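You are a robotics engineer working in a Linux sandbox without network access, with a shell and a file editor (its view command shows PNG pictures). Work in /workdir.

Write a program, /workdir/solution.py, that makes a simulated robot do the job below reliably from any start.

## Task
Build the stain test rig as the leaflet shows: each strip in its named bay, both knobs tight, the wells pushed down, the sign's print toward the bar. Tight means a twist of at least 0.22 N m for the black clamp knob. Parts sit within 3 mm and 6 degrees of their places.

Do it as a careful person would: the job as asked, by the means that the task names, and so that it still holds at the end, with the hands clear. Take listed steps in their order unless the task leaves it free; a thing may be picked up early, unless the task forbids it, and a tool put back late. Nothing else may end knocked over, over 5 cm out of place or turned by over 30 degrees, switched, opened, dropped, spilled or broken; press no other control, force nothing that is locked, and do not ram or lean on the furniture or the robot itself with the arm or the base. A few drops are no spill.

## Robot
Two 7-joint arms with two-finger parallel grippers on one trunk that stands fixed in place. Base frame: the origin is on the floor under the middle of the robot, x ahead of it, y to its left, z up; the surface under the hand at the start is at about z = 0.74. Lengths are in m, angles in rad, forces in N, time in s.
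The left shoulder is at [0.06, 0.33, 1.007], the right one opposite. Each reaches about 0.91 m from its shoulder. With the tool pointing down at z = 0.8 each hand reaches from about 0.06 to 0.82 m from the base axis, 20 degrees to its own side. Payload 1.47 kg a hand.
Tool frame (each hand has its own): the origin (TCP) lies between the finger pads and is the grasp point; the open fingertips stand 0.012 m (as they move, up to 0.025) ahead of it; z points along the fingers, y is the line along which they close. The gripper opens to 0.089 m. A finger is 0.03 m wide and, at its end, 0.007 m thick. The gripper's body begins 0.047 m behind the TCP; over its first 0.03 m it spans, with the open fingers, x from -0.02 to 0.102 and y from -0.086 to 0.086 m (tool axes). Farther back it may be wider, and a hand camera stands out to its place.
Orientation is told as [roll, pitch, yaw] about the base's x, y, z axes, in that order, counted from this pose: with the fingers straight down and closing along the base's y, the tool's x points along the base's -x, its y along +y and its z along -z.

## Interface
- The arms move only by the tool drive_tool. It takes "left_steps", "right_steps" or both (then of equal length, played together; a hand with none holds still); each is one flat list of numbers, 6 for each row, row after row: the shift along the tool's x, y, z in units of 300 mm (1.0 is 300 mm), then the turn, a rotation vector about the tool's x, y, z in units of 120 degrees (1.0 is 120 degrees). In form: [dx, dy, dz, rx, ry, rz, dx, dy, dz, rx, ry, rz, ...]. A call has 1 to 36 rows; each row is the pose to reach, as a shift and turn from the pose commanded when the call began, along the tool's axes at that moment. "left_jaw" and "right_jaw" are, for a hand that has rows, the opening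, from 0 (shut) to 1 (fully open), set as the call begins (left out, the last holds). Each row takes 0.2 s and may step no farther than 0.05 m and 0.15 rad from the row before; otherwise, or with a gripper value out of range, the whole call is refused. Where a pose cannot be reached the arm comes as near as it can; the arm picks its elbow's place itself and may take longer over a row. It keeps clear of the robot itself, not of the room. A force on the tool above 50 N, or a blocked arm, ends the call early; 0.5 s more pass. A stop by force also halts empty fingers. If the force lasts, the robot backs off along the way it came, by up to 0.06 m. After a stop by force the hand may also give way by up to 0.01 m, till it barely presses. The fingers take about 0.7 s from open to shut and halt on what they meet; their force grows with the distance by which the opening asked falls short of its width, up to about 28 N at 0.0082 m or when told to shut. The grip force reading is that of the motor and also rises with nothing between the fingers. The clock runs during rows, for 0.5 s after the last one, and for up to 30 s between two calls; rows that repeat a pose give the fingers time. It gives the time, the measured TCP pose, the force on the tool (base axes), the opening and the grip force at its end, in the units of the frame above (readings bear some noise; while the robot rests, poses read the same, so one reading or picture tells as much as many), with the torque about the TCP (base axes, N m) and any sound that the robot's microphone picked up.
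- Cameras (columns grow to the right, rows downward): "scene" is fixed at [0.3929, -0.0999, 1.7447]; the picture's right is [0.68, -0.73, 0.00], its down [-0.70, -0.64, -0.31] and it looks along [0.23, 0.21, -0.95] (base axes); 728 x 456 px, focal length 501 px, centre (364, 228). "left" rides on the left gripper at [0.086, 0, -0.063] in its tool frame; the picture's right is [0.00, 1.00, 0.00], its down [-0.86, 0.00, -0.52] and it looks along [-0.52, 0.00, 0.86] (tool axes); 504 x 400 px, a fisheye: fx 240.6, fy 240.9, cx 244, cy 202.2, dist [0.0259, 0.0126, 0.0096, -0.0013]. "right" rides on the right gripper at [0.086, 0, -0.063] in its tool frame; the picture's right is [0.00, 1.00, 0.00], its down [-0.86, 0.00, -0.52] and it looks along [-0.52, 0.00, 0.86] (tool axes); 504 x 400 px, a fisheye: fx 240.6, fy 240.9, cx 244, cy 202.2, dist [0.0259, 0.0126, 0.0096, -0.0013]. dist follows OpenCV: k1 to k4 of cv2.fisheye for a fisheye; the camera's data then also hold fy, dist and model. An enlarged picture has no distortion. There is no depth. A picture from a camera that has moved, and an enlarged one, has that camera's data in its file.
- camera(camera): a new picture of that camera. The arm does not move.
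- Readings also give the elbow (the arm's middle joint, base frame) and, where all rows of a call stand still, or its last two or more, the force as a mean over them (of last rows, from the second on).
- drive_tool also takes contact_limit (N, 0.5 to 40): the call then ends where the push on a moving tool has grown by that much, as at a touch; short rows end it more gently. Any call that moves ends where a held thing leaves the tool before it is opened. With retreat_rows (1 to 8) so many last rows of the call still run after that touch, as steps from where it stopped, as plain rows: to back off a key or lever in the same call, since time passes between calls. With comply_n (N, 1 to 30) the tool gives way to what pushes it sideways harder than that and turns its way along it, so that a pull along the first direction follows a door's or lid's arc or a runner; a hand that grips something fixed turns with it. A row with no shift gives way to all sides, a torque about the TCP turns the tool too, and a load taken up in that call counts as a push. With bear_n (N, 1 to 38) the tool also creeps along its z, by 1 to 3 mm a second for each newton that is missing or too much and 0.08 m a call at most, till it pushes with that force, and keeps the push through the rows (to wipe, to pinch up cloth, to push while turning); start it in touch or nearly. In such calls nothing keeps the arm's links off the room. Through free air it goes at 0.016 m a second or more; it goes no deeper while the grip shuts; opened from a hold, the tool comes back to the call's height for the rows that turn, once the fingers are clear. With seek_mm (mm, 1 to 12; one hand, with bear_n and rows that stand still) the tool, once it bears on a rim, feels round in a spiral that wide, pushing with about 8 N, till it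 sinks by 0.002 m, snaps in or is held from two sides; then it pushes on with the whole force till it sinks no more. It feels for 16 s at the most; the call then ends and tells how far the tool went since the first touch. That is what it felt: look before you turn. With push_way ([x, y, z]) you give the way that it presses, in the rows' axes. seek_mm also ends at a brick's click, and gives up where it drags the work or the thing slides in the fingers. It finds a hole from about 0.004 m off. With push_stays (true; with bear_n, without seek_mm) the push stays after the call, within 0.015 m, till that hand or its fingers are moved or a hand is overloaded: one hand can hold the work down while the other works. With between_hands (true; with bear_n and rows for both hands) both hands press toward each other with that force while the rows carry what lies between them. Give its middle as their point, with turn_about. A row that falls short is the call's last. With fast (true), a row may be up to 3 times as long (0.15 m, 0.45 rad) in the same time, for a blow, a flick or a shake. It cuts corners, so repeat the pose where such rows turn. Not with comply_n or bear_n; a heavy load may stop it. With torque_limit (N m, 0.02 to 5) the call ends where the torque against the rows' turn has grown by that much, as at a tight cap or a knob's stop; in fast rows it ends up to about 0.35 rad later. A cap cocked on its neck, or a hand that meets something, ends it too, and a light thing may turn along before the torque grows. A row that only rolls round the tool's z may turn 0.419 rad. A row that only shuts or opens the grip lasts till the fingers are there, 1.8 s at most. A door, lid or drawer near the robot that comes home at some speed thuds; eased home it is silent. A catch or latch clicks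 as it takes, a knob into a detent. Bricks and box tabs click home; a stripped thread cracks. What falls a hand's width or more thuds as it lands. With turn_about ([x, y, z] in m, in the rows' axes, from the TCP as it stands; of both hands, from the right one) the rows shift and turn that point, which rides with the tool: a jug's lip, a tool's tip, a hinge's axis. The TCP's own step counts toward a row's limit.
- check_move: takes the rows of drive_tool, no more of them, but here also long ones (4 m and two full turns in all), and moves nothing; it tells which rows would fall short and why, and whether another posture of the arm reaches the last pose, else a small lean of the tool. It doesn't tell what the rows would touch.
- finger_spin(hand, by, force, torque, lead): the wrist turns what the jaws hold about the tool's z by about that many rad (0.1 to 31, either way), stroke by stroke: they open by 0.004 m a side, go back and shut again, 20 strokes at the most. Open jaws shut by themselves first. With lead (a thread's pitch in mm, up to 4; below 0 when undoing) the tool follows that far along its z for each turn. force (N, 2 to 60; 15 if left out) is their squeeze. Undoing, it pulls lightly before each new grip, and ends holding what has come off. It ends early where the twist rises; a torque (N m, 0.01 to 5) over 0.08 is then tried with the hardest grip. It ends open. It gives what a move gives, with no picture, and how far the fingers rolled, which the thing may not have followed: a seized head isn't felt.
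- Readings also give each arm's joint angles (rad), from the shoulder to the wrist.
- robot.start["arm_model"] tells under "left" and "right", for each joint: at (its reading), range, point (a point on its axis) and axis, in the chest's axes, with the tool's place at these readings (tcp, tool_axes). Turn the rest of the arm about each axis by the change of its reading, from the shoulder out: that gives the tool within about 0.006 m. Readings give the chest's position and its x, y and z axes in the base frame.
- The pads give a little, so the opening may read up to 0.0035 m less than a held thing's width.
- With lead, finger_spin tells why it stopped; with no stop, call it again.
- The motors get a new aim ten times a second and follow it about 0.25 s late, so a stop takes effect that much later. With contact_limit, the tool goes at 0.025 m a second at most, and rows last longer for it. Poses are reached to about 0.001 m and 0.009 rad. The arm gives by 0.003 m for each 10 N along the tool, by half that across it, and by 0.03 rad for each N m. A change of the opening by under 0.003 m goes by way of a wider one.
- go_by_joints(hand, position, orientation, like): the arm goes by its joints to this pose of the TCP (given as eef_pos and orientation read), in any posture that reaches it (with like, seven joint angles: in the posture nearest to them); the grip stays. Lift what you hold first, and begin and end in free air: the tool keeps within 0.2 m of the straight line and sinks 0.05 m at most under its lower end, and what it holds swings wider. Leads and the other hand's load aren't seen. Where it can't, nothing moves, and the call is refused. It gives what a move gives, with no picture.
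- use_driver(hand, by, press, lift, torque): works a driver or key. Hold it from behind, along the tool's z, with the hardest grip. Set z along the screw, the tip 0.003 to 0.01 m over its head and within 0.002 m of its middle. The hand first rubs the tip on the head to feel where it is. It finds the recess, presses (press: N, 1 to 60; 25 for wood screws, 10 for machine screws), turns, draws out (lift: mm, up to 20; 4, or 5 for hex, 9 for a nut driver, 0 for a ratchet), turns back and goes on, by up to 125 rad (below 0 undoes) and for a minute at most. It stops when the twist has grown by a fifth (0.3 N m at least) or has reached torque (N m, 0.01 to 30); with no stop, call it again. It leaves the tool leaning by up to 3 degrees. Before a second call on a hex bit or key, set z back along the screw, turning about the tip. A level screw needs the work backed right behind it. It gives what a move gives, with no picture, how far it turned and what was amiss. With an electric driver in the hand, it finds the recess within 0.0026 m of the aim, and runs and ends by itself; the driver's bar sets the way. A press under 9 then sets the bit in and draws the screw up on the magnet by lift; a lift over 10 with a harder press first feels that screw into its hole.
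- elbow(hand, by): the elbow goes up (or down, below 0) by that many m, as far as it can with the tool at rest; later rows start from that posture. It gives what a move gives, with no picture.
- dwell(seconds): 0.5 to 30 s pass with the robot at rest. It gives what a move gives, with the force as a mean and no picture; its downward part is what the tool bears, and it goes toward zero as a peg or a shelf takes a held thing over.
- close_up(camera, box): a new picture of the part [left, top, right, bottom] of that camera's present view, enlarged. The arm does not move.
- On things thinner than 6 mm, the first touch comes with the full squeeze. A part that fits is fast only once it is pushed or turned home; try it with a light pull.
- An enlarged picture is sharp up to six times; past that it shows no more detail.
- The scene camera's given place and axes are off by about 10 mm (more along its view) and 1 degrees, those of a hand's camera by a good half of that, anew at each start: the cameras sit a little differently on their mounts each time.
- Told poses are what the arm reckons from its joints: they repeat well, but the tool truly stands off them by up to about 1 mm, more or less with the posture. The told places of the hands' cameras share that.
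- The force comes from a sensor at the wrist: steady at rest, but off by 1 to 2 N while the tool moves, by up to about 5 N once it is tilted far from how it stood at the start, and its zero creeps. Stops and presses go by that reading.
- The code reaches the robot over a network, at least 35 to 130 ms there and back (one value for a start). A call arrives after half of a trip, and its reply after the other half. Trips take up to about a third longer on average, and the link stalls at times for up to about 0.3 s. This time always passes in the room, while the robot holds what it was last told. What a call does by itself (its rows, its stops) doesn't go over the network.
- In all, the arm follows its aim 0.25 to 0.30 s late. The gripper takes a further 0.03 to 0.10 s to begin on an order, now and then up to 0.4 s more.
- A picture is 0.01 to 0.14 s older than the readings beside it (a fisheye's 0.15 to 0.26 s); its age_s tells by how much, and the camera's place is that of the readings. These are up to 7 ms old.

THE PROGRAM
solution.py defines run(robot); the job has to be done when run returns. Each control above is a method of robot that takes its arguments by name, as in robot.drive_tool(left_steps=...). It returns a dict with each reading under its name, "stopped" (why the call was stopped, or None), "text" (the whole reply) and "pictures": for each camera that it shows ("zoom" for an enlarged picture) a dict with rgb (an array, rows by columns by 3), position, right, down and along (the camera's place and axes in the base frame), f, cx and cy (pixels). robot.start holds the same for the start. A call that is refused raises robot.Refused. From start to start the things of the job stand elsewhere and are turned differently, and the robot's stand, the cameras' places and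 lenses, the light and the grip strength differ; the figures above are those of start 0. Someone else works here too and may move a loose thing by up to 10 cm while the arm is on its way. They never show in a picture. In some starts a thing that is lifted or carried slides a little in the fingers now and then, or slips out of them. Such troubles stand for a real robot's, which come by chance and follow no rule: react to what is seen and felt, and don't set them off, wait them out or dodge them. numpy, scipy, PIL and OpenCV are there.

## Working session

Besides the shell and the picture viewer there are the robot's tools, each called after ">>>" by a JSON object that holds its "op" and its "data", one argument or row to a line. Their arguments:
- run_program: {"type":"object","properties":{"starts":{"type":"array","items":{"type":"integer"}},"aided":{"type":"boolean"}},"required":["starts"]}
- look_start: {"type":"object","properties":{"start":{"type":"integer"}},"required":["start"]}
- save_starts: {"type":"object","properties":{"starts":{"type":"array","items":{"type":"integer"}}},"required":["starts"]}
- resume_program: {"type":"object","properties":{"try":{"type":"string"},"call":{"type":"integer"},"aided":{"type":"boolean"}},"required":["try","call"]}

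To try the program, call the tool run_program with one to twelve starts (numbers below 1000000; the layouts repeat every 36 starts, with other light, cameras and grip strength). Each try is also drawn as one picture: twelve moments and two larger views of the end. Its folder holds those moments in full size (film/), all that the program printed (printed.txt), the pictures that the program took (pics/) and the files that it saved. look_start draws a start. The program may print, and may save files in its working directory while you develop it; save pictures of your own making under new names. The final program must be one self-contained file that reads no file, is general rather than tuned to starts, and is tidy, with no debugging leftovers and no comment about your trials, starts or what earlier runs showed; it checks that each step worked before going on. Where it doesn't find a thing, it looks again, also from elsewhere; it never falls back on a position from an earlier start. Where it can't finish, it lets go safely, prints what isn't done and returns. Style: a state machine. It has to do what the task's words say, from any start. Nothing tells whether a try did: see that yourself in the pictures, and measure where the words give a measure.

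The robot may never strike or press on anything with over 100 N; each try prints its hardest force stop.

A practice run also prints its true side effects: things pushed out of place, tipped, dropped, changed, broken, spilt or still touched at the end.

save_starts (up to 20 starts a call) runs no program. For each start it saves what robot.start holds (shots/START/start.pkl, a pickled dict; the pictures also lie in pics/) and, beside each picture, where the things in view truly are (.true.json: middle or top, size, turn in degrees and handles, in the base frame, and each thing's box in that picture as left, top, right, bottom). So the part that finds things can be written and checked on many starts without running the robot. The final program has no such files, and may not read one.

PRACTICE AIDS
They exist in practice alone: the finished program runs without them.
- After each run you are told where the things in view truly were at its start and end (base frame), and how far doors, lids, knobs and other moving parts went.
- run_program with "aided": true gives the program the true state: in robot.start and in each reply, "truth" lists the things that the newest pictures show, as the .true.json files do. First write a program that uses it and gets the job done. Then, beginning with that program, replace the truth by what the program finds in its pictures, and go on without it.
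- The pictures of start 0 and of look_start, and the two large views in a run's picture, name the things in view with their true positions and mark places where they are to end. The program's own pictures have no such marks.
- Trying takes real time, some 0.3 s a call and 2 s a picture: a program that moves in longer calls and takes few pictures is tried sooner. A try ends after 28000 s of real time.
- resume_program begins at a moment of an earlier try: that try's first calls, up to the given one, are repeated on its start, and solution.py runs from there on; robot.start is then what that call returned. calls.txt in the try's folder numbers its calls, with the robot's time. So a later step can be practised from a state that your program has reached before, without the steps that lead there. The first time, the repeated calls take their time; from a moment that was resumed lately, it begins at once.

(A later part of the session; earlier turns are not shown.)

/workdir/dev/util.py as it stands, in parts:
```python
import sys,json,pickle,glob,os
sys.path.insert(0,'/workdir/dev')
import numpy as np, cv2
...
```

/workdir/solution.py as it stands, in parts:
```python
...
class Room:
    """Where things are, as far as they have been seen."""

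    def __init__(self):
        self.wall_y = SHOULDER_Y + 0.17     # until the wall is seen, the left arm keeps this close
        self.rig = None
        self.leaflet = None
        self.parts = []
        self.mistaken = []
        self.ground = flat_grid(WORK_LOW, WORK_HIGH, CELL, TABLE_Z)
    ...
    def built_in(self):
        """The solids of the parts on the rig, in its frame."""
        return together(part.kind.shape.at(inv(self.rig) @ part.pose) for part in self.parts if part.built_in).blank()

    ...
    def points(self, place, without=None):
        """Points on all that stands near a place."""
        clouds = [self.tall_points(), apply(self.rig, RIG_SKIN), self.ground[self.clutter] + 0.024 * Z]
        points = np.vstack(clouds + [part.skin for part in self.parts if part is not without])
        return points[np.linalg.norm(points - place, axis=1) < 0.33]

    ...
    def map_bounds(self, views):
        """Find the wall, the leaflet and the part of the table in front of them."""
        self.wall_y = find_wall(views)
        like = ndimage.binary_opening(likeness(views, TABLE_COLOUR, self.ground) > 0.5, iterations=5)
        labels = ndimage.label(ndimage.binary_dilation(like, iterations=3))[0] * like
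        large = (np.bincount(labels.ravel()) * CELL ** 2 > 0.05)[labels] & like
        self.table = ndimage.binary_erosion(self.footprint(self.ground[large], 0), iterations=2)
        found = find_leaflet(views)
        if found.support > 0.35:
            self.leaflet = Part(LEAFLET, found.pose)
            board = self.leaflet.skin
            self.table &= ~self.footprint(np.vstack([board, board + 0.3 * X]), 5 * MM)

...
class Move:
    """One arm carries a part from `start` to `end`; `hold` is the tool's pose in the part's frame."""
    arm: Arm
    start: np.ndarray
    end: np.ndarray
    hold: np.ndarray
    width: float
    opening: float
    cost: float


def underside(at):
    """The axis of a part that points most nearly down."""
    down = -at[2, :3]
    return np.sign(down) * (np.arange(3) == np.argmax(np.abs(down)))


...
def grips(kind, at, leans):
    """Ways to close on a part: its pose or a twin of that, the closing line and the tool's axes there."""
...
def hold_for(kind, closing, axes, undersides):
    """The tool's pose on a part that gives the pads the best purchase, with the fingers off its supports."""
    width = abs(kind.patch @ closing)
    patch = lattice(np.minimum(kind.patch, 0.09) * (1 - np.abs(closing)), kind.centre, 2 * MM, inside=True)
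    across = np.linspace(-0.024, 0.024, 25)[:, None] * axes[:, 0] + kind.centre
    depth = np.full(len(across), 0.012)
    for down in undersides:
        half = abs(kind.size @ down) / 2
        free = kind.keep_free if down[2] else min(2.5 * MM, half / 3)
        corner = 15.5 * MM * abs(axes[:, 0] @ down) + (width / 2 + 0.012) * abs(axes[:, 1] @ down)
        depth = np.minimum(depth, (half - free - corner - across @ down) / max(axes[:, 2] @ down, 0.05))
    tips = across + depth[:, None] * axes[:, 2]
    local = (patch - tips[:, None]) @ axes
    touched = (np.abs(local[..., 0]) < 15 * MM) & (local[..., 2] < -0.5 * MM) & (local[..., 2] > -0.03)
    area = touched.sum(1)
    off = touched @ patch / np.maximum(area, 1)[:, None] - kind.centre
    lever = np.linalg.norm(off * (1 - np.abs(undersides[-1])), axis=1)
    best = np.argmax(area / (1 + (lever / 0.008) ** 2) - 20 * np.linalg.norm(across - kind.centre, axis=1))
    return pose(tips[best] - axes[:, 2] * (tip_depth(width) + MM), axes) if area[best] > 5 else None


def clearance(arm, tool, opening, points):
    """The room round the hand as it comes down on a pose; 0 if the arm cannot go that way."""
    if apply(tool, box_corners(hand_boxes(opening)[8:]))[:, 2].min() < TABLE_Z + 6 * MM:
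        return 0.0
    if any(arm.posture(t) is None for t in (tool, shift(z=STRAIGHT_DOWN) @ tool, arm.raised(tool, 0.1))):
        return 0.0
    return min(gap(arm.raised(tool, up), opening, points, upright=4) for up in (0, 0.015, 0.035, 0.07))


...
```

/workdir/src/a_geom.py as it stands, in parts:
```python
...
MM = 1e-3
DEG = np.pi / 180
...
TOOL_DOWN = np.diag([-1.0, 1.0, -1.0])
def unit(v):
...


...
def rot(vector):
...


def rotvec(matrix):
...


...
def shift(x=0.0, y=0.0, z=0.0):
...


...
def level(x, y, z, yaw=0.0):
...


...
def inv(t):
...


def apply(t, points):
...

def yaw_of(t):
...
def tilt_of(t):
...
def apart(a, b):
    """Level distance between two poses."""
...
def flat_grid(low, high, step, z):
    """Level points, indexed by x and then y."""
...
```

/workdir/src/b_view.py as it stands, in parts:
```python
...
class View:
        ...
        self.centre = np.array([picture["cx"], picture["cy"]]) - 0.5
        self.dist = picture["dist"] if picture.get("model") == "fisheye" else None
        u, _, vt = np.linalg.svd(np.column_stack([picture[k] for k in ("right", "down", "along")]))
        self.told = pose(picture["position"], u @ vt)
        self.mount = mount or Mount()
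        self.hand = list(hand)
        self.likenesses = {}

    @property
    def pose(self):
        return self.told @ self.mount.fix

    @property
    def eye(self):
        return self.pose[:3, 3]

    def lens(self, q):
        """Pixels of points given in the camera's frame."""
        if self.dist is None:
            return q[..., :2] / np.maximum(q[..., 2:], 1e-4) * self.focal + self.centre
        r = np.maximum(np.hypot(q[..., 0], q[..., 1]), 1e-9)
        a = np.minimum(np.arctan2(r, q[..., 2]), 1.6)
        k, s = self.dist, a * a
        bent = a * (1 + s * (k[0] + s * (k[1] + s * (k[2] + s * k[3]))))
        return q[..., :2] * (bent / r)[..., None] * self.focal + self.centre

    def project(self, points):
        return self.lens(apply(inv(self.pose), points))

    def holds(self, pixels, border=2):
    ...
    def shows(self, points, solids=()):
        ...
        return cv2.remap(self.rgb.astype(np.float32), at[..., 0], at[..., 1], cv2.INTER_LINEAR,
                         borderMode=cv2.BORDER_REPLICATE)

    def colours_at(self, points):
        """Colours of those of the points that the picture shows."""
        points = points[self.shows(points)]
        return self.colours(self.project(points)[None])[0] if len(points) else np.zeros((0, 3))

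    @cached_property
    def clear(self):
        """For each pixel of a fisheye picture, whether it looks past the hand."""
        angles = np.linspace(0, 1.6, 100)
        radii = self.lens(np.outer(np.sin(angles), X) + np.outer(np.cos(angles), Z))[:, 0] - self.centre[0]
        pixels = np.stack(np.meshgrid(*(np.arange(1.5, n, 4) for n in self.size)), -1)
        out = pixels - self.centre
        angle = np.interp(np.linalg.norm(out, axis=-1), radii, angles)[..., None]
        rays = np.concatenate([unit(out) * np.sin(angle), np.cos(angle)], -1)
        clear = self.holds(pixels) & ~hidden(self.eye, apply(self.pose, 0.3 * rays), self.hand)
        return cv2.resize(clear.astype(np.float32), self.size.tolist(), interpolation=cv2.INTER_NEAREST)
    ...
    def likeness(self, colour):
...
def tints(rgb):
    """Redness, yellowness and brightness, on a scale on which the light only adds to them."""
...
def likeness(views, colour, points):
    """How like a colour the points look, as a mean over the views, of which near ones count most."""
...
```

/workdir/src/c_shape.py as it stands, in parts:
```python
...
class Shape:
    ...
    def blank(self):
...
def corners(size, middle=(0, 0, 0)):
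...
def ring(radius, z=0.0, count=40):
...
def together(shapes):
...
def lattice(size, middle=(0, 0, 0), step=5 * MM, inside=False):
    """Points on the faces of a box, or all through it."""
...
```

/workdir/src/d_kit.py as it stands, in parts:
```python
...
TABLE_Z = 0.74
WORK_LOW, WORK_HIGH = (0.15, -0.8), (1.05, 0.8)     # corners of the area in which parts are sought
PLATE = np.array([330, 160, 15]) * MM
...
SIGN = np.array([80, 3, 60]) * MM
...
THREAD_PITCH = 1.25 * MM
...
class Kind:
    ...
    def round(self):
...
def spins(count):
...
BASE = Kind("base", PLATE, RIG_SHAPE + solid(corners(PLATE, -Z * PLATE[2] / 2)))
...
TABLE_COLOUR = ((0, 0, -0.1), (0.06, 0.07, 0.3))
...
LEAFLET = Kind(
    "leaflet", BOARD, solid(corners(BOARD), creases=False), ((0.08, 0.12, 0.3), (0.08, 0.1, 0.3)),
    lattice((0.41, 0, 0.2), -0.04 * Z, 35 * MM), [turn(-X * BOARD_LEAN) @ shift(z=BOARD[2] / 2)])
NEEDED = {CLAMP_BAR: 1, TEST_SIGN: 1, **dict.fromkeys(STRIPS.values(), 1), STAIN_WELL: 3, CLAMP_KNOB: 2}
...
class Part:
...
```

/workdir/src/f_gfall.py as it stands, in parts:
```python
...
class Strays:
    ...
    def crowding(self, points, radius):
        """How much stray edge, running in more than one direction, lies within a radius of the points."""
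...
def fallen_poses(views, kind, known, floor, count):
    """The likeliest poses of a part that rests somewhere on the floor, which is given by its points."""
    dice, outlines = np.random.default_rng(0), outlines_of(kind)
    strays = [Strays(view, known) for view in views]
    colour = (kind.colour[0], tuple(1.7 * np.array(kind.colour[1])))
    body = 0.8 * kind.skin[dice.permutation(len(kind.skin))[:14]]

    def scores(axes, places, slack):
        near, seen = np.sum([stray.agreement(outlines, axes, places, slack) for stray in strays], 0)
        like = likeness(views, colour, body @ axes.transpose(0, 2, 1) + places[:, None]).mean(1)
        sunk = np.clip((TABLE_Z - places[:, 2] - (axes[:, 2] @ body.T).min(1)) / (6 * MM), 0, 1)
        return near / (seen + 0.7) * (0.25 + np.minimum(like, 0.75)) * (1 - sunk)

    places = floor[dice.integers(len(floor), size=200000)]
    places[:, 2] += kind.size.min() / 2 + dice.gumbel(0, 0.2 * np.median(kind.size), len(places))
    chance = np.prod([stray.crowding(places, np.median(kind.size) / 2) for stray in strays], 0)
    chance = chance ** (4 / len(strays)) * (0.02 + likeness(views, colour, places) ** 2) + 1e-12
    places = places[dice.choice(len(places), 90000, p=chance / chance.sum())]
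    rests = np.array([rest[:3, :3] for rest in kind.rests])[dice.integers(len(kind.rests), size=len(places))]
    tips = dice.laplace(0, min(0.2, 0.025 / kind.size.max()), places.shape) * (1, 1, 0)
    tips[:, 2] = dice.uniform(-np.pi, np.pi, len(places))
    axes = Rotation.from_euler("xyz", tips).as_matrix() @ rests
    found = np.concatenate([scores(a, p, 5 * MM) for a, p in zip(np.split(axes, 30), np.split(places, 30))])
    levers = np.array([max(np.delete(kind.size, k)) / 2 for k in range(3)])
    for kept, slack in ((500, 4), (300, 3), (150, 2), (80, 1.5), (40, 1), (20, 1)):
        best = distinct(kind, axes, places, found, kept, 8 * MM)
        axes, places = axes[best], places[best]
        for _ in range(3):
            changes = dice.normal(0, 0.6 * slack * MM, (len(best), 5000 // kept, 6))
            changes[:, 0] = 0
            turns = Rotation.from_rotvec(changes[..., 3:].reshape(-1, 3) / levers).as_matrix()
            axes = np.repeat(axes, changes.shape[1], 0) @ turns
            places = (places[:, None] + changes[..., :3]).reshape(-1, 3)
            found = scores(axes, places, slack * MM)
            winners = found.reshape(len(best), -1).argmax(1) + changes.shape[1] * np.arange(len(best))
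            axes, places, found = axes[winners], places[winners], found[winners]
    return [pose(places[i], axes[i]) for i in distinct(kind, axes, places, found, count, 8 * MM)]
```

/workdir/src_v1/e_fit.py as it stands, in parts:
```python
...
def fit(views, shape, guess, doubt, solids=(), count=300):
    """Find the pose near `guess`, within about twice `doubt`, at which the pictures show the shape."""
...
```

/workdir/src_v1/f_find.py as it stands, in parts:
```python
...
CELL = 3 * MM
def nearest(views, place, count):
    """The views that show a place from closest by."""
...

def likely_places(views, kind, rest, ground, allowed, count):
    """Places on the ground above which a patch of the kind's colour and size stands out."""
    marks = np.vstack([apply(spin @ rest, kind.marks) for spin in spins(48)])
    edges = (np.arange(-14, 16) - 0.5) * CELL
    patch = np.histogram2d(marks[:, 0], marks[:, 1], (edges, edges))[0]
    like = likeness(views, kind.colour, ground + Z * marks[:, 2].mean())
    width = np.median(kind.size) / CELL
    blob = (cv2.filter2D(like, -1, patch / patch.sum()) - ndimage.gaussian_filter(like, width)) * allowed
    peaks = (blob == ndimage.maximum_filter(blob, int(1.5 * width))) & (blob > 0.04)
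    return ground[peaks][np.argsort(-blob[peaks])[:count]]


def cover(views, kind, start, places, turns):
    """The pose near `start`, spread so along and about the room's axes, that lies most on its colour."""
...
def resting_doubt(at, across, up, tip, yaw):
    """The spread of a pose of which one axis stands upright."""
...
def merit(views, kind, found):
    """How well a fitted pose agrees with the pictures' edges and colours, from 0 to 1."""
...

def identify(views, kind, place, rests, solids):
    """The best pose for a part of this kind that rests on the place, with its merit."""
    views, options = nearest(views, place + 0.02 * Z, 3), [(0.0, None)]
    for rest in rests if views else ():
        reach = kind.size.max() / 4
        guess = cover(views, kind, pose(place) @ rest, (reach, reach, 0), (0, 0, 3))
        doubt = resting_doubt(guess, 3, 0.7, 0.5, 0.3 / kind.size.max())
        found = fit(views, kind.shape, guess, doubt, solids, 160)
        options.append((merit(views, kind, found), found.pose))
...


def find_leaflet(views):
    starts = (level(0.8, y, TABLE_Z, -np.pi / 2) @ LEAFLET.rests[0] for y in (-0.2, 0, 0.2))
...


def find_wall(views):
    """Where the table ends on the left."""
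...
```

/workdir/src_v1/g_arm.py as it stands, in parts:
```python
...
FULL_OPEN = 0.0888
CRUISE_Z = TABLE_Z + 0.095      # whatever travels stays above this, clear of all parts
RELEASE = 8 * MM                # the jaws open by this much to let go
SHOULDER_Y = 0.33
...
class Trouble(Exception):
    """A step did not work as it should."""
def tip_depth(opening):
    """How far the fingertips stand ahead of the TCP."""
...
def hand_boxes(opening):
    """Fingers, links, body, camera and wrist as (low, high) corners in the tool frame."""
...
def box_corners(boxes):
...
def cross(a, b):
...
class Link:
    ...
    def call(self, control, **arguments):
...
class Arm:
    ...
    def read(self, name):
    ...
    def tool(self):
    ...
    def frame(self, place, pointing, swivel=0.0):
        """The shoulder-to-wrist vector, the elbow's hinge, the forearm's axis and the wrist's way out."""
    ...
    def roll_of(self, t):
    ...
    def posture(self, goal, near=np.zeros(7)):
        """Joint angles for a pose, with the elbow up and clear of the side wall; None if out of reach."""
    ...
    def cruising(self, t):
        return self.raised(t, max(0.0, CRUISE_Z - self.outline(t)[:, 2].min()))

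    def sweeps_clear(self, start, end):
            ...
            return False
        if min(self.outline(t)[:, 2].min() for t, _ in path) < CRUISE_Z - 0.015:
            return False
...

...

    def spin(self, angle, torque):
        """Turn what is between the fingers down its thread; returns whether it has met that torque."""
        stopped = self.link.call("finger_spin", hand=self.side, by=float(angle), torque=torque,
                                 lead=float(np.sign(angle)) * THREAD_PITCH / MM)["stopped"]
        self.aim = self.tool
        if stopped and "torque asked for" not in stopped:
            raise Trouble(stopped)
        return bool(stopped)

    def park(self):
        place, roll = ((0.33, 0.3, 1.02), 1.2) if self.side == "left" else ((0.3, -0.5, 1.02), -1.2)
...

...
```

```bash
cd /workdir && python - <<'E'
import re
def sub(path,pairs):
    s=open(path).read()
    for a,b in pairs:
        assert s.count(a)==1,(path,a,s.count(a))
        s=s.replace(a,b)
    open(path,'w').write(s)
open('dev/ed.py','w').write('''def sub(path,*pairs):
    path='/workdir/'+path; s=open(path).read()
    for a,b in zip(pairs[::2],pairs[1::2]):
        assert s.count(a)==1,(path,a,s.count(a))
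        s=s.replace(a,b)
    open(path,'w').write(s)
def cut(path,start,end,new):
    path='/workdir/'+path; s=open(path).read(); assert s.count(start)==1,(start,s.count(start)); i=s.index(start); j=s.index(end,i+1) if end else len(s)
    open(path,'w').write(s[:i]+new+s[j:])
''')
import sys; sys.path.insert(0,'dev')
from ed import *
sub('src/b_view.py','''    def colours_at(self, points):
        """Colours of those of the points that the picture shows."""
        points = points[self.shows(points)]''','''    def colours_at(self, points, solids=()):
        """Colours of those of the points that the picture shows."""
        points = points[self.shows(points, solids)]''')
sub('src/d_kit.py','''    @cached_property
    def skin(self):
        return self.shape.skin(''','''    @property
    def levers(self):
        """How far it reaches out from each of its axes."""
        return np.array([max(np.delete(self.size, k)) / 2 for k in range(3)])

    @property
    def any_side_colour(self):
        """Its colour in whatever light a side of it may catch."""
        return self.colour[0], tuple(1.7 * np.array(self.colour[1]))

    @cached_property
    def skin(self):
        return self.shape.skin(''')
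cut('src/f_find.py','def identify(','def find_leaflet','''def right_way_round(views, kind, at, solids, before=None):
    """Of the poses with this outline, the one that has its badge where the pictures show it.

    Where they do not tell, it is the one that is upright, or else most like the pose `before`.
    """
    def evidence(t):
        total = 0.002 * t[2, 2] + 0.001 * t[:3, 0] @ (at if before is None else before)[:3, 0]
        hiding, points = solids + kind.shape.at(t).solids, apply(t, kind.badge.points)
        for view in views:
            on, off = view.colours_at(points, hiding), view.colours_at(apply(t, kind.badge.beside), hiding)
            if len(on) > len(points) / 4 and len(off):
                contrast = (tints(on).mean(0) - tints(off).mean(0)) @ kind.badge.tone
                area = np.sqrt(abs(np.linalg.det(np.cov(view.project(points).T))))
                total += (np.clip(contrast, 0, 0.6) - 0.2) * area * len(on) / len(points)
        return total

    return at if kind.badge is None else max((at @ t for t in kind.badge.lookalikes), key=evidence)


def identify(views, kind, place, solids):
    """The merit and the best pose of a part of this kind that is laid out on the place."""
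    views, reach = nearest(views, place + 0.02 * Z, 3), kind.size.max() / 4
    if not views:
        return 0.0, None
    guess = cover(views, kind, pose(place) @ kind.laid_out, (reach, reach, 0), (0, 0, 3))
    found = fit(views, kind.shape, guess, resting_doubt(guess, 3, 0.7, 0.5, 0.3 / kind.size.max()), solids, 160)
    return merit(views, kind, found), found.pose


''')
sub('src/f_find.py','def likely_places(views, kind, rest, ground, allowed, count):','def likely_places(views, kind, ground, allowed, count):','apply(spin @ rest, kind.marks)','apply(spin @ kind.laid_out, kind.marks)')
sub('src/f_gfall.py','''    colour = (kind.colour[0], tuple(1.7 * np.array(kind.colour[1])))
    body = 0.8 * kind.skin[dice.permutation(len(kind.skin))[:14]]
''','''    colour, radius = kind.any_side_colour, np.median(kind.size) / 2
    body = 0.85 * kind.skin[dice.permutation(len(kind.skin))[:14]]
''','(0.25 + np.minimum(like, 0.75))','(0.2 + np.minimum(like, 0.45 + 0.2 * like))',
'dice.gumbel(0, 0.2 * np.median(kind.size), len(places))','dice.gumbel(0, 0.4 * radius, len(places))',
'''    chance = np.prod([stray.crowding(places, np.median(kind.size) / 2) for stray in strays], 0)
    chance = chance ** (4 / len(strays)) * (0.02 + likeness(views, colour, places) ** 2) + 1e-12
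''','''    crowding = np.prod([stray.crowding(places, radius) for stray in strays], 0) ** (4 / len(strays))
    coloured = likeness(views, colour, places[:, None] + ring(0.7 * radius, count=4)).mean(1)
    chance = crowding * (0.01 + np.minimum(coloured, 0.6) ** 2) + 1e-12
''','''    levers = np.array([max(np.delete(kind.size, k)) / 2 for k in range(3)])
''','','/ levers)','/ kind.levers)')
open('src/f_gfall.py','a').write('''def free_doubt(kind, distance):
    """The spread of a pose at which any point of the part may be off by that much."""
    return np.r_[np.full(3, distance), distance / kind.levers]


def find_fallen(views, kind, known, floor, guesses=()):
    """Fits of a part on the floor, or near one of the guesses, the best first."""
    fits = []
    for guess in fallen_poses(views, kind, known, floor, 8) + list(guesses):
        guess = right_way_round(views, kind, guess, known.solids)
        found = fit(views, kind.shape, guess, free_doubt(kind, 1.5 * MM), known.solids, 200)
        like = likeness(views, kind.any_side_colour, apply(found.pose, 0.85 * kind.skin)).mean()
        found.support *= min(1.0, like / 0.35) * min(1.0, found.seen / 0.5)
        fits.append(found)
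    return sorted(fits, key=lambda found: -found.support)


''')
E
cat > src/h_room.py <<'E'
# ------------------------------------------------------------------ the room

class Room:
    """Where things are, as far as they have been seen."""

    def __init__(self):
        self.wall_y = SHOULDER_Y + 0.17     # until the wall is seen, the left arm keeps this close
        self.parts = []
        self.fixtures = {}                  # the base, the leaflet and the holders, by their kinds
        self.ground = flat_grid(WORK_LOW, WORK_HIGH, CELL, TABLE_Z)
        self.table, self.bare, self.clutter = np.zeros((3, *self.ground.shape[:2]), bool)

    @property
    def rig(self):
        return self.fixtures[BASE].pose

    @property
    def cruise_z(self):
        """Whatever travels stays above this."""
        tops = [apply(part.pose, corners(part.kind.size))[:, 2].max() for part in self.parts]
        return max(tops + [TABLE_Z + PLATE[2] + SIGN[2]]) + 0.018

    def loose(self, kind):
        return [part for part in self.parts if part.kind is kind and not part.built_in]

    def things(self, *without):
        return [thing for thing in self.parts + list(self.fixtures.values()) if thing not in without]

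    def built_in(self):
        """The solids of the parts on the rig, in its frame."""
        return together(part.shape.at(inv(self.rig)) for part in self.parts if part.built_in).blank()

    def shape(self, place, *without):
        """All that stands near a place."""
        return together(thing.shape for thing in self.things(*without)
                        if np.linalg.norm(thing.skin - place, axis=1).min() < 0.22)

    def solids(self, at, *without):
        """What may hide a thing at this pose from a camera."""
        return self.shape(at[:3, 3], *without).solids

    def tall_points(self):
        wall = lattice((0.8, 0, 0.5), (0.6, self.wall_y, TABLE_Z + 0.25), 0.02)
        return np.vstack([wall, self.fixtures[LEAFLET].skin]) if LEAFLET in self.fixtures else wall

    def points(self, place, *without):
        """Points on all that stands near a place."""
        clouds = [thing.skin for thing in self.things(*without) if thing.kind is not LEAFLET]
        points = np.vstack(clouds + [self.tall_points(), self.ground[self.clutter] + 0.024 * Z])
        return points[np.linalg.norm(points - place, axis=1) < 0.33]

    def cells(self, points):
        return np.clip(np.rint((points[:, :2] - WORK_LOW) / CELL), 0, np.subtract(self.table.shape, 1)).astype(np.int32)

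    def footprint(self, points, margin):
        hull = cv2.convexHull(self.cells(points)[:, ::-1].copy())
        mask = cv2.fillConvexPoly(np.zeros(self.table.shape, np.uint8), hull, 1)
        return cv2.distanceTransform(1 - mask, cv2.DIST_L2, 5) <= margin / CELL

    def taken(self, margin, *without):
        """The ground under the things, and beyond the table."""
        return np.any([self.footprint(thing.skin, margin) for thing in self.things(*without)] + [~self.table], 0)

    def around(self, place, radius):
        return np.linalg.norm(self.ground[..., :2] - place[:2], axis=-1) < radius

    def floor(self, area):
        """Points on whatever is uppermost in an area."""
        floor, points = self.ground.copy(), np.vstack([t.skin for t in self.things() if t.kind is not LEAFLET])
        np.maximum.at(floor[..., 2], tuple(self.cells(points).T), points[:, 2])
        floor[..., 2] = ndimage.grey_dilation(floor[..., 2], 5)
        return floor[area]

    def elbow_room(self, part):
        """For each cell of the ground, how far the bare table reaches round it once the part is lifted."""
        return ndimage.distance_transform_edt(self.bare & ~self.clutter & ~self.taken(5 * MM, part)) * CELL

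    def free_places(self, part, attitudes, wish):
        """For bare spots, those nearest the wish first, the poses in these attitudes that fit there."""
        room = self.elbow_room(part)
        spots = self.ground[room > np.median(part.kind.size) / 2 + 0.04]
        spots = spots[np.argsort(np.linalg.norm(spots[:, :2] - wish[:2], axis=1))]
        while len(spots):
            ends = [pose(spots[0]) @ attitude for attitude in attitudes]
            ends = [end for end in ends if room[tuple(self.cells(apply(end, part.kind.skin)).T)].min() > 0.015]
            if ends:
                yield ends
            spots = spots[np.linalg.norm(spots - spots[0], axis=1) > (0.09 if ends else 0.02)]

    def move_rig(self, at):
        at = level(*at[:2, 3], TABLE_Z + PLATE[2], yaw_of(at))
        for part in self.parts:
            if part.built_in:
                part.pose = at @ inv(self.rig) @ part.pose
        self.fixtures[BASE] = Part(BASE, at)

    def add(self, part):
        """Note a part and, if it stands as it is laid out, its holder."""
        self.parts.append(part)
        kind, foot = part.kind, level(*part.pose[:2, 3], TABLE_Z, yaw_of(part.pose))
        if kind.holder and part.sure and in_place(kind, part.pose, foot @ kind.laid_out):
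            self.fixtures[kind.holder] = Part(kind.holder, foot)

    def map_bounds(self, views):
        """Find the wall, the leaflet and the part of the table in front of them."""
        self.wall_y = find_wall(views)
        like = ndimage.binary_opening(likeness(views, TABLE_COLOUR, self.ground) > 0.5, iterations=5)
        labels = ndimage.label(ndimage.binary_dilation(like, iterations=3))[0] * like
        large = (np.bincount(labels.ravel()) * CELL ** 2 > 0.05)[labels] & like
        self.table = ndimage.binary_erosion(self.footprint(self.ground[large], 0), iterations=2)
        found = find_leaflet(views)
        if found.support > 0.35:
            self.fixtures[LEAFLET] = Part(LEAFLET, found.pose)
            board = self.fixtures[LEAFLET].skin
            self.table &= ~self.footprint(np.vstack([board, board + 0.3 * X]), 5 * MM)

    def map_clutter(self, views, area):
        """Find where in an area the table is bare, and where unknown things stand on it."""
        known = self.taken(0.02)
        flat = ndimage.median_filter(likeness(views, TABLE_COLOUR, self.ground), 3)
        raised = np.max([likeness([view], TABLE_COLOUR, self.ground + 0.014 * Z) for view in views], 0)
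        self.bare[area] = ((flat > 0.45) | known)[area]
        self.clutter[area] = ndimage.binary_opening((raised < 0.3) & ~known, iterations=2)[area]

    def find_laid_out(self, views):
        """Forget the loose parts, and find those that stand on the table as they are laid out."""
        self.parts = [part for part in self.parts if part.built_in]
        for kind, needed in NEEDED.items():
            missing = needed - sum(part.kind is kind for part in self.parts)
            places = likely_places(views, kind, self.ground, ~self.taken(0, self.fixtures.get(kind.holder)),
                                   2 * missing + 2) if missing else []
            options = [identify(views, kind, place, self.shape(place).solids) for place in places]
            for score, at in sorted(options, key=lambda option: -option[0]):
                if missing and score > 0.45 and all(apart(at, part.pose) > 0.02 for part in self.parts):
                    turned = right_way_round(nearest(views, at[:3, 3], 4), kind, at, self.solids(at))
                    self.add(Part(kind, turned, sure=score > 0.6 and tilt_of(turned) < 0.1))
                    missing -= 1


E
python - <<'E'
import sys; sys.path.insert(0,'/workdir/dev')
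from ed import *
open('/workdir/src/d_kit.py','a').write('''

def in_place(kind, at, goal, distance=2.5 * MM, angle=5 * DEG):
    """Whether a part is at its goal, whichever of its like sides it shows."""
    errors = [inv(goal) @ at @ twin for twin in kind.twins]
    turned = min(tilt_of(error) if kind.round else np.linalg.norm(rotvec(error)) for error in errors)
    return np.linalg.norm((at - goal)[:3, 3]) < distance and turned < angle


''')
sub('src/g_arm.py','CRUISE_Z = TABLE_Z + 0.095      # whatever travels stays above this, clear of all parts\n','','max(0.0, CRUISE_Z - self.outline','max(0.0, self.room.cruise_z - self.outline','< CRUISE_Z - 0.015:','< self.room.cruise_z - 0.012:')
cut('src/g_arm.py','    def spin(self','    def park','''    def spin(self, angle, torque):
        """Turn what is between the fingers along its thread; returns how far, and whether up to that torque."""
        reply = self.link.call("finger_spin", hand=self.side, by=float(angle), torque=torque,
                               lead=float(np.sign(angle)) * THREAD_PITCH / MM)
        self.aim = self.tool
        if reply["stopped"] and "torque asked for" not in reply["stopped"]:
            raise Trouble(reply["stopped"])
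        return reply["fingers rolled"], bool(reply["stopped"])

''')
E
cat > src/i_plan.py <<'E'
# ------------------------------------------------------------------ planning grasps

STRAIGHT_DOWN = 0.036           # the last stretch of the way down onto a part
TILTS = np.array([0, 8, -8, 16, -16, 24, -24, 32, -32, 40, -40, 50, -50, 58, -58, 66, -66]) * DEG
SPARES = ((0.016, 0.0), (0.009, 0.3))       # how much wider than a part the jaws open, and what that costs


@dataclass
class Move:
    """One arm carries a part from `start` to `end`; `hold` is the tool's pose in the part's frame."""
    arm: Arm
    start: np.ndarray
    end: np.ndarray
    hold: np.ndarray
    width: float
    opening: float
    cost: float
    square: bool = True         # whether the pads lie flat on the part


def underside(at):
    """The axis of a part that points most nearly down."""
    down = -at[2, :3]
    return np.sign(down) * (np.arange(3) == np.argmax(np.abs(down)))


def slant(axes):
    return np.arccos(np.clip(-axes[2, 2], -1, 1))


def grounded(kind, at):
    """The pose's attitude, with the part's lowest point at z = 0."""
    return pose(-Z * (kind.skin @ at[2, :3]).min(), at[:3, :3])


def closings(kind, at, leans):
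    """Ways to close on a part: its pose or a twin of that, the grip, the tool's axes there and the lean."""
    tried = []
    for twin, grip, side in itertools.product(kind.twins, kind.grips, (1, -1)):
        start, line = at @ twin, side * grip.line
        way, down = start[:3, :3] @ line, -start[2, :3]
        if abs(way[2]) > 0.5 or any(way @ other > 0.999 for other in tried):
            continue
        tried.append(way)
        for tilt, lean in itertools.product(TILTS, leans):
            ahead = rot(line * tilt) @ unit(down - line * (line @ down))
            yield start, grip, np.column_stack([cross(line, ahead), line, ahead]) @ rot(X * lean), lean


def hold_for(kind, grip, axes, undersides):
    """The tool's pose on a part that gives the pads the best purchase, with the fingers off its supports."""
    face = 1 - grip.line
    patch = lattice(np.minimum(grip.patch, 0.09) * face, grip.centre, min(2 * MM, grip.patch[face > 0].min() / 4), True)
    across = np.linspace(-0.024, 0.024, 25)[:, None] * axes[:, 0] + grip.centre
    depth = np.full(len(across), 0.012)
    for down in undersides:
        half = abs(kind.size @ down) / 2
        free = kind.keep_free if down[2] else min(2.5 * MM, half / 5)
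        corner = 15.5 * MM * abs(axes[:, 0] @ down) + (grip.width / 2 + 0.012) * abs(axes[:, 1] @ down)
        depth = np.minimum(depth, (half - free - corner - across @ down) / max(axes[:, 2] @ down, 0.05))
    tips = across + depth[:, None] * axes[:, 2]
    local = (patch - tips[:, None]) @ axes
    touched = (np.abs(local[..., 0]) < 15 * MM) & (local[..., 2] < -0.5 * MM) & (local[..., 2] > -0.03)
    area = touched.sum(1)
    off = touched @ patch / np.maximum(area, 1)[:, None] - grip.centre
    lever = np.linalg.norm(off * (1 - np.abs(undersides[0] * undersides[1])), axis=1)
    best = np.argmax(area / (1 + (lever / 0.008) ** 2) - 20 * np.linalg.norm(across - grip.centre, axis=1))
    hold = pose(tips[best] - axes[:, 2] * (tip_depth(grip.width) + MM), axes)
    return hold if area[best] > 5 and gap(hold, grip.width + 0.03, kind.skin) > 4 * MM else None


def clearance(arm, tool, opening, points):
    """The room round the hand as it comes down on a pose; 0 if the arm cannot go that way."""
    heights = apply(tool, box_corners(hand_boxes(opening)))[:, 2].reshape(-1, 8) - TABLE_Z
    if heights[:8].min() < 0 or heights[8:].min() < 6 * MM:
        return 0.0
    if any(arm.posture(t) is None for t in (tool, shift(z=STRAIGHT_DOWN) @ tool, arm.raised(tool, 0.1))):
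        return 0.0
    return min(gap(arm.raised(tool, up), opening, points, upright=4) for up in (0, 0.015, 0.035, 0.07))


class Planner:
    """Finds moves for one part. The first of the arms is preferred."""

    def __init__(self, arms, room, part):
        self.arms, self.room, self.part, self.kind = arms, room, part, part.kind
        self.holds, self.gaps, self.clouds = {}, {}, {}

    def gap(self, arm, tool, opening):
        key, region = (arm.side, opening, *tool[:3].round(3).ravel()), tuple(tool[:3, 3].round(1))
        if region not in self.clouds:
            self.clouds[region] = self.room.points(np.array(region), self.part)
        if key not in self.gaps:
            self.gaps[key] = clearance(arm, tool, opening, self.clouds[region])
        return self.gaps[key]

    def moves(self, start, end, hold, width, cost):
        """The moves with this hold that an arm has room for."""
        pick, put = start @ hold, end @ hold
        for (rank, arm), (spare, worry) in itertools.product(enumerate(self.arms), SPARES):
            opening = min(width + spare, FULL_OPEN)
            first = self.gap(arm, pick, opening)
            second = first > 3 * MM and self.gap(arm, put, width + RELEASE)
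            if second > 3 * MM:
                extra = (worry + 0.1 * rank + sum(max(0, 1 - g / 0.012) ** 2 for g in (first, second))
                         + 0.02 * (arm.roll_of(pick) ** 2 + arm.roll_of(put) ** 2)
                         + 0.5 * np.linalg.norm(start[:3, 3] - arm.shoulder) - 0.3)
                yield Move(arm, start, end, hold, width, opening, cost + extra)

    def square_move(self, at, ends, steepest, leans=(0.0,)):
        """The easiest move by one of the part's grips from a pose to one of the ends, or None."""
        options, best = [], None
        for (start, grip, axes, lean), end in itertools.product(closings(self.kind, at, leans), ends):
            slants = np.array([slant(start[:3, :3] @ axes), slant(end[:3, :3] @ axes)])
            if slants[0] < TILTS.max() + 0.1 and slants[1] < steepest:
                cost = (slants + slants ** 2).sum() + 10 * abs(lean) + 1.5 * (grip is not self.kind.grips[0])
                options.append((cost, start, end, grip, axes))
        for cost, start, end, grip, axes in sorted(options, key=lambda option: option[0]):
            if best is not None and cost > best.cost:
                break
            undersides = underside(start), underside(end)
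            key = tuple(np.vstack([axes, *undersides]).round(2).ravel())
            if key not in self.holds:
                self.holds[key] = hold_for(self.kind, grip, axes, undersides)
            if self.holds[key] is not None:
                best = cheapest([best, *self.moves(start, end, self.holds[key], grip.width, cost)])
        return best

    def final_move(self, at, goal):
        return self.square_move(at, [goal @ twin for twin in self.kind.twins], 42 * DEG)

    def places(self, attitude, count=4):
        """For a few free spots in easy reach, the poses at which the part can be put down there."""
        here = self.part.pose[:3, 3]
        wish = (here + 2 * np.array([0.45, np.clip(here[1], -0.25, 0.25), 0])) / 3
        attitudes = [spin @ attitude for spin in spins(12)]
        return itertools.islice(self.room.free_places(self.part, attitudes, wish), count)

    def relay_move(self, goal):
        """A move to a free spot from which the part is easier to take: nearer, or a better way up."""
        for rest, leans in itertools.product(self.kind.rests, ((0.0,), (-11 * DEG, 11 * DEG))):
            for ends in self.places(rest):
                move = self.square_move(self.part.pose, ends, 70 * DEG, leans)
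                if move and (rest is not self.kind.rests[0] or self.final_move(move.end, goal)):
                    return move
        return None

    def pinches(self):
        """Holds from straight above, on whatever corners the pads meet, with their widths and skews."""
        at, skin = self.part.pose, apply(self.part.pose, self.kind.shape.skin(2 * MM))
        for spin, z in itertools.product(spins(24), np.arange(skin[:, 2].min() + MM, at[2, 3] + 0.01, 3 * MM)):
            tips = pose((*at[:2, 3], z), spin[:3, :3] @ TOOL_DOWN)
            local = apply(inv(tips), skin)
            local = local[(np.abs(local[:, 0]) < 15 * MM) & (local[:, 2] < 0)]
            if len(local):
                one, other = (local[way > way.max() - 0.7 * MM].mean(0) for way in (local[:, 1], -local[:, 1]))
                width, middle = one[1] - other[1], (one + other) / 2
                skew = np.linalg.norm((one - other)[::2]) / max(width, MM) + abs(middle[0]) / 0.05
                if width < 0.078 and skew < 0.5 and max(one[2], other[2]) < -2 * MM and local[:, 2].min() > -0.05:
                    yield inv(at) @ tips @ shift(0, middle[1], -tip_depth(width) - MM), width, skew

    def pinch_move(self):
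        """A move that only gets the part out of a tight place, to settle on a free spot."""
        pinches = list(self.pinches())
        for ends in self.places(grounded(self.kind, self.part.pose)):
            move = cheapest(move for hold, width, skew in pinches for end in ends[::4]
                            for move in self.moves(self.part.pose, end, hold, width, 3 * skew))
            if move:
                move.square = False
                return move
        return None

    def put_aside(self, arm):
        """A pose at which the arm can put down the part that it holds, or None."""
        held = arm.tool @ arm.load.pose
        upright = pose(axes=rot(cross(held[:3, :3] @ underside(held), -Z))) @ held
        for ends in self.places(grounded(self.kind, upright), 8):
            for end in sorted(ends, key=lambda end: np.linalg.norm(rotvec(inv(end) @ held))):
                if self.gap(arm, end @ inv(arm.load.pose), arm.opening + RELEASE) > 8 * MM:
                    return end
        return None


def cheapest(moves):
    return min(filter(None, moves), key=lambda move: move.cost, default=None)


E
cat dev/p1.py
```

```text
from data import *
import time,types
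g=load_src('abcdefghi'); globals().update({k:v for k,v in g.items() if not k.startswith('__')})
def world(s):
    T=things(s); room=Room(); link=Link(types.SimpleNamespace(start=pickle.load(open(f'shots/{s}/start.pkl','rb'))))
    arms=[Arm(link,h,room) for h in('left','right')]
    P=lambda n:[level(*t['centre'],t['yaw']*DEG) for t in T if n in t['name']]
    if not P('rig base'): return None,None
    room.rig=P('rig base')[0]; room.rig[2,3]=.755
    room.wall_y=(P('letter tile')[0][1,3]+1.07) if P('letter tile') else .55
    bar=(P('clamp bar')+P('bar rest'))[0]
    L=[l for l in P('leaflet') if l[1,3]>-.4]
    L=level(*L[0][:2,3],.74,yaw_of(L[0]))@shift(0,-.09) if L else level(bar[0,3]+.075,bar[1,3],.74,-np.pi/2)
    room.leaflet=Part(LEAFLET,L@LEAFLET.rests[0])
    for k,n in ((CLAMP_BAR,'clamp bar'),(TEST_SIGN,'test sign'),(STRIPS['plastic'],'plastic'),(STRIPS['pine'],'pine test'),(STRIPS['composite'],'composite'),(CLAMP_KNOB,'knob'),(STAIN_WELL,'well')):
        room.parts+=[Part(k,p) for p in P(n)]
    G=room.ground; room.table=(G[...,0]>.2)&(G[...,0]<1.04)&(G[...,1]<room.wall_y)&~room.footprint(room.leaflet.skin,.005); room.bare=room.table&(G[...,1]>room.wall_y-1.04)&~room.taken(.005)
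    return room,arms
STEPS=[(STRIPS[n],shift(x,ROW_Y,.0125)) for n,x in BAY_X.items()]+[(CLAMP_BAR,shift(0,ROW_Y,.03))]+[(CLAMP_KNOB,shift(x,ROW_Y,.046)) for x in STUD_X]+[(STAIN_WELL,shift(x,ROW_Y,.043)) for x in BAY_X.values()]+[(TEST_SIGN,shift(0,SLOT_Y,.03))]
if __name__=='__main__':
  for s in range(int(sys.argv[1]),int(sys.argv[2])):
    room,arms=world(s); o=[]; t=time.time()
    if room is None: continue
    for k,loc in STEPS:
        if not room.loose(k): o.append('-'); continue
        p=room.loose(k)[0]; m=final_move(arms,room,p,p.pose,room.rig@loc)
        o.append('%s%d'%(m.arm.side[0],round(slant((m.start@m.hold)[:3,:3])/DEG))+('n' if m.opening-m.width<.01 else '') if m else 'NO:%s(%.2f,%.2f,%d)'%(k.name[:4],*p.pose[:2,3],yaw_of(p.pose)/DEG))
        p.pose=room.rig@loc; p.built_in=True
    reach=[min(np.linalg.norm((apply(room.rig,(x,0,0))-a.shoulder)[:2]) for a in arms) for x in STUD_X]
    lf=min(np.linalg.norm((room.leaflet.skin[room.leaflet.skin[:,2]>.86]-apply(room.rig,(x,0,0)))[:,:2],axis=1).min() for x in STUD_X)
    print(s,*o,'| %.2f %.2f %.0fs'%(max(reach),lf,time.time()-t))
```

```bash
cd /workdir && ls && ls src dev && cat mk.sh && wc -l src/*
```

```text
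dev
last.sh
mk.sh
pics
runs
shots
solution.py
src
src_v1
start0
view
dev:
arm0.py
data.py
drops.py
ed.py
f1.py
fix006.pkl
hook.py
kin0.py
m1.pkl
m1.py
m10.py
m2.py
m3.py
m4.py
m5.py
m6.py
m7.py
m8.py
m9.py
meas.py
mont.py
p1.py
p2.py
rlib.py
state2.pkl
tab.py
util.py
v1.py
v2.py
v3.py
v4.py
x1.py
x2.py
x3.py
x4.py
x5.py
x6.py
x7.py
x8.py
x9.py
xlib.py

src:
a_geom.py
b_view.py
c_shape.py
d_kit.py
e_fit.py
f_find.py
f_gfall.py
g_arm.py
h_room.py
i_plan.py
j_job.py
#!/bin/bash
# ./mk.sh [extra files]: build solution.py
cd /workdir; cat src/[a-z]_*.py "$@" > solution.py; python -c "
import runpy; runpy.run_path('solution.py')"; rm -f trace.txt
   89 src/a_geom.py
  135 src/b_view.py
  100 src/c_shape.py
  199 src/d_kit.py
  152 src/e_fit.py
  117 src/f_find.py
  146 src/f_gfall.py
  347 src/g_arm.py
  139 src/h_room.py
  187 src/i_plan.py
  383 src/j_job.py
 1994 total
```

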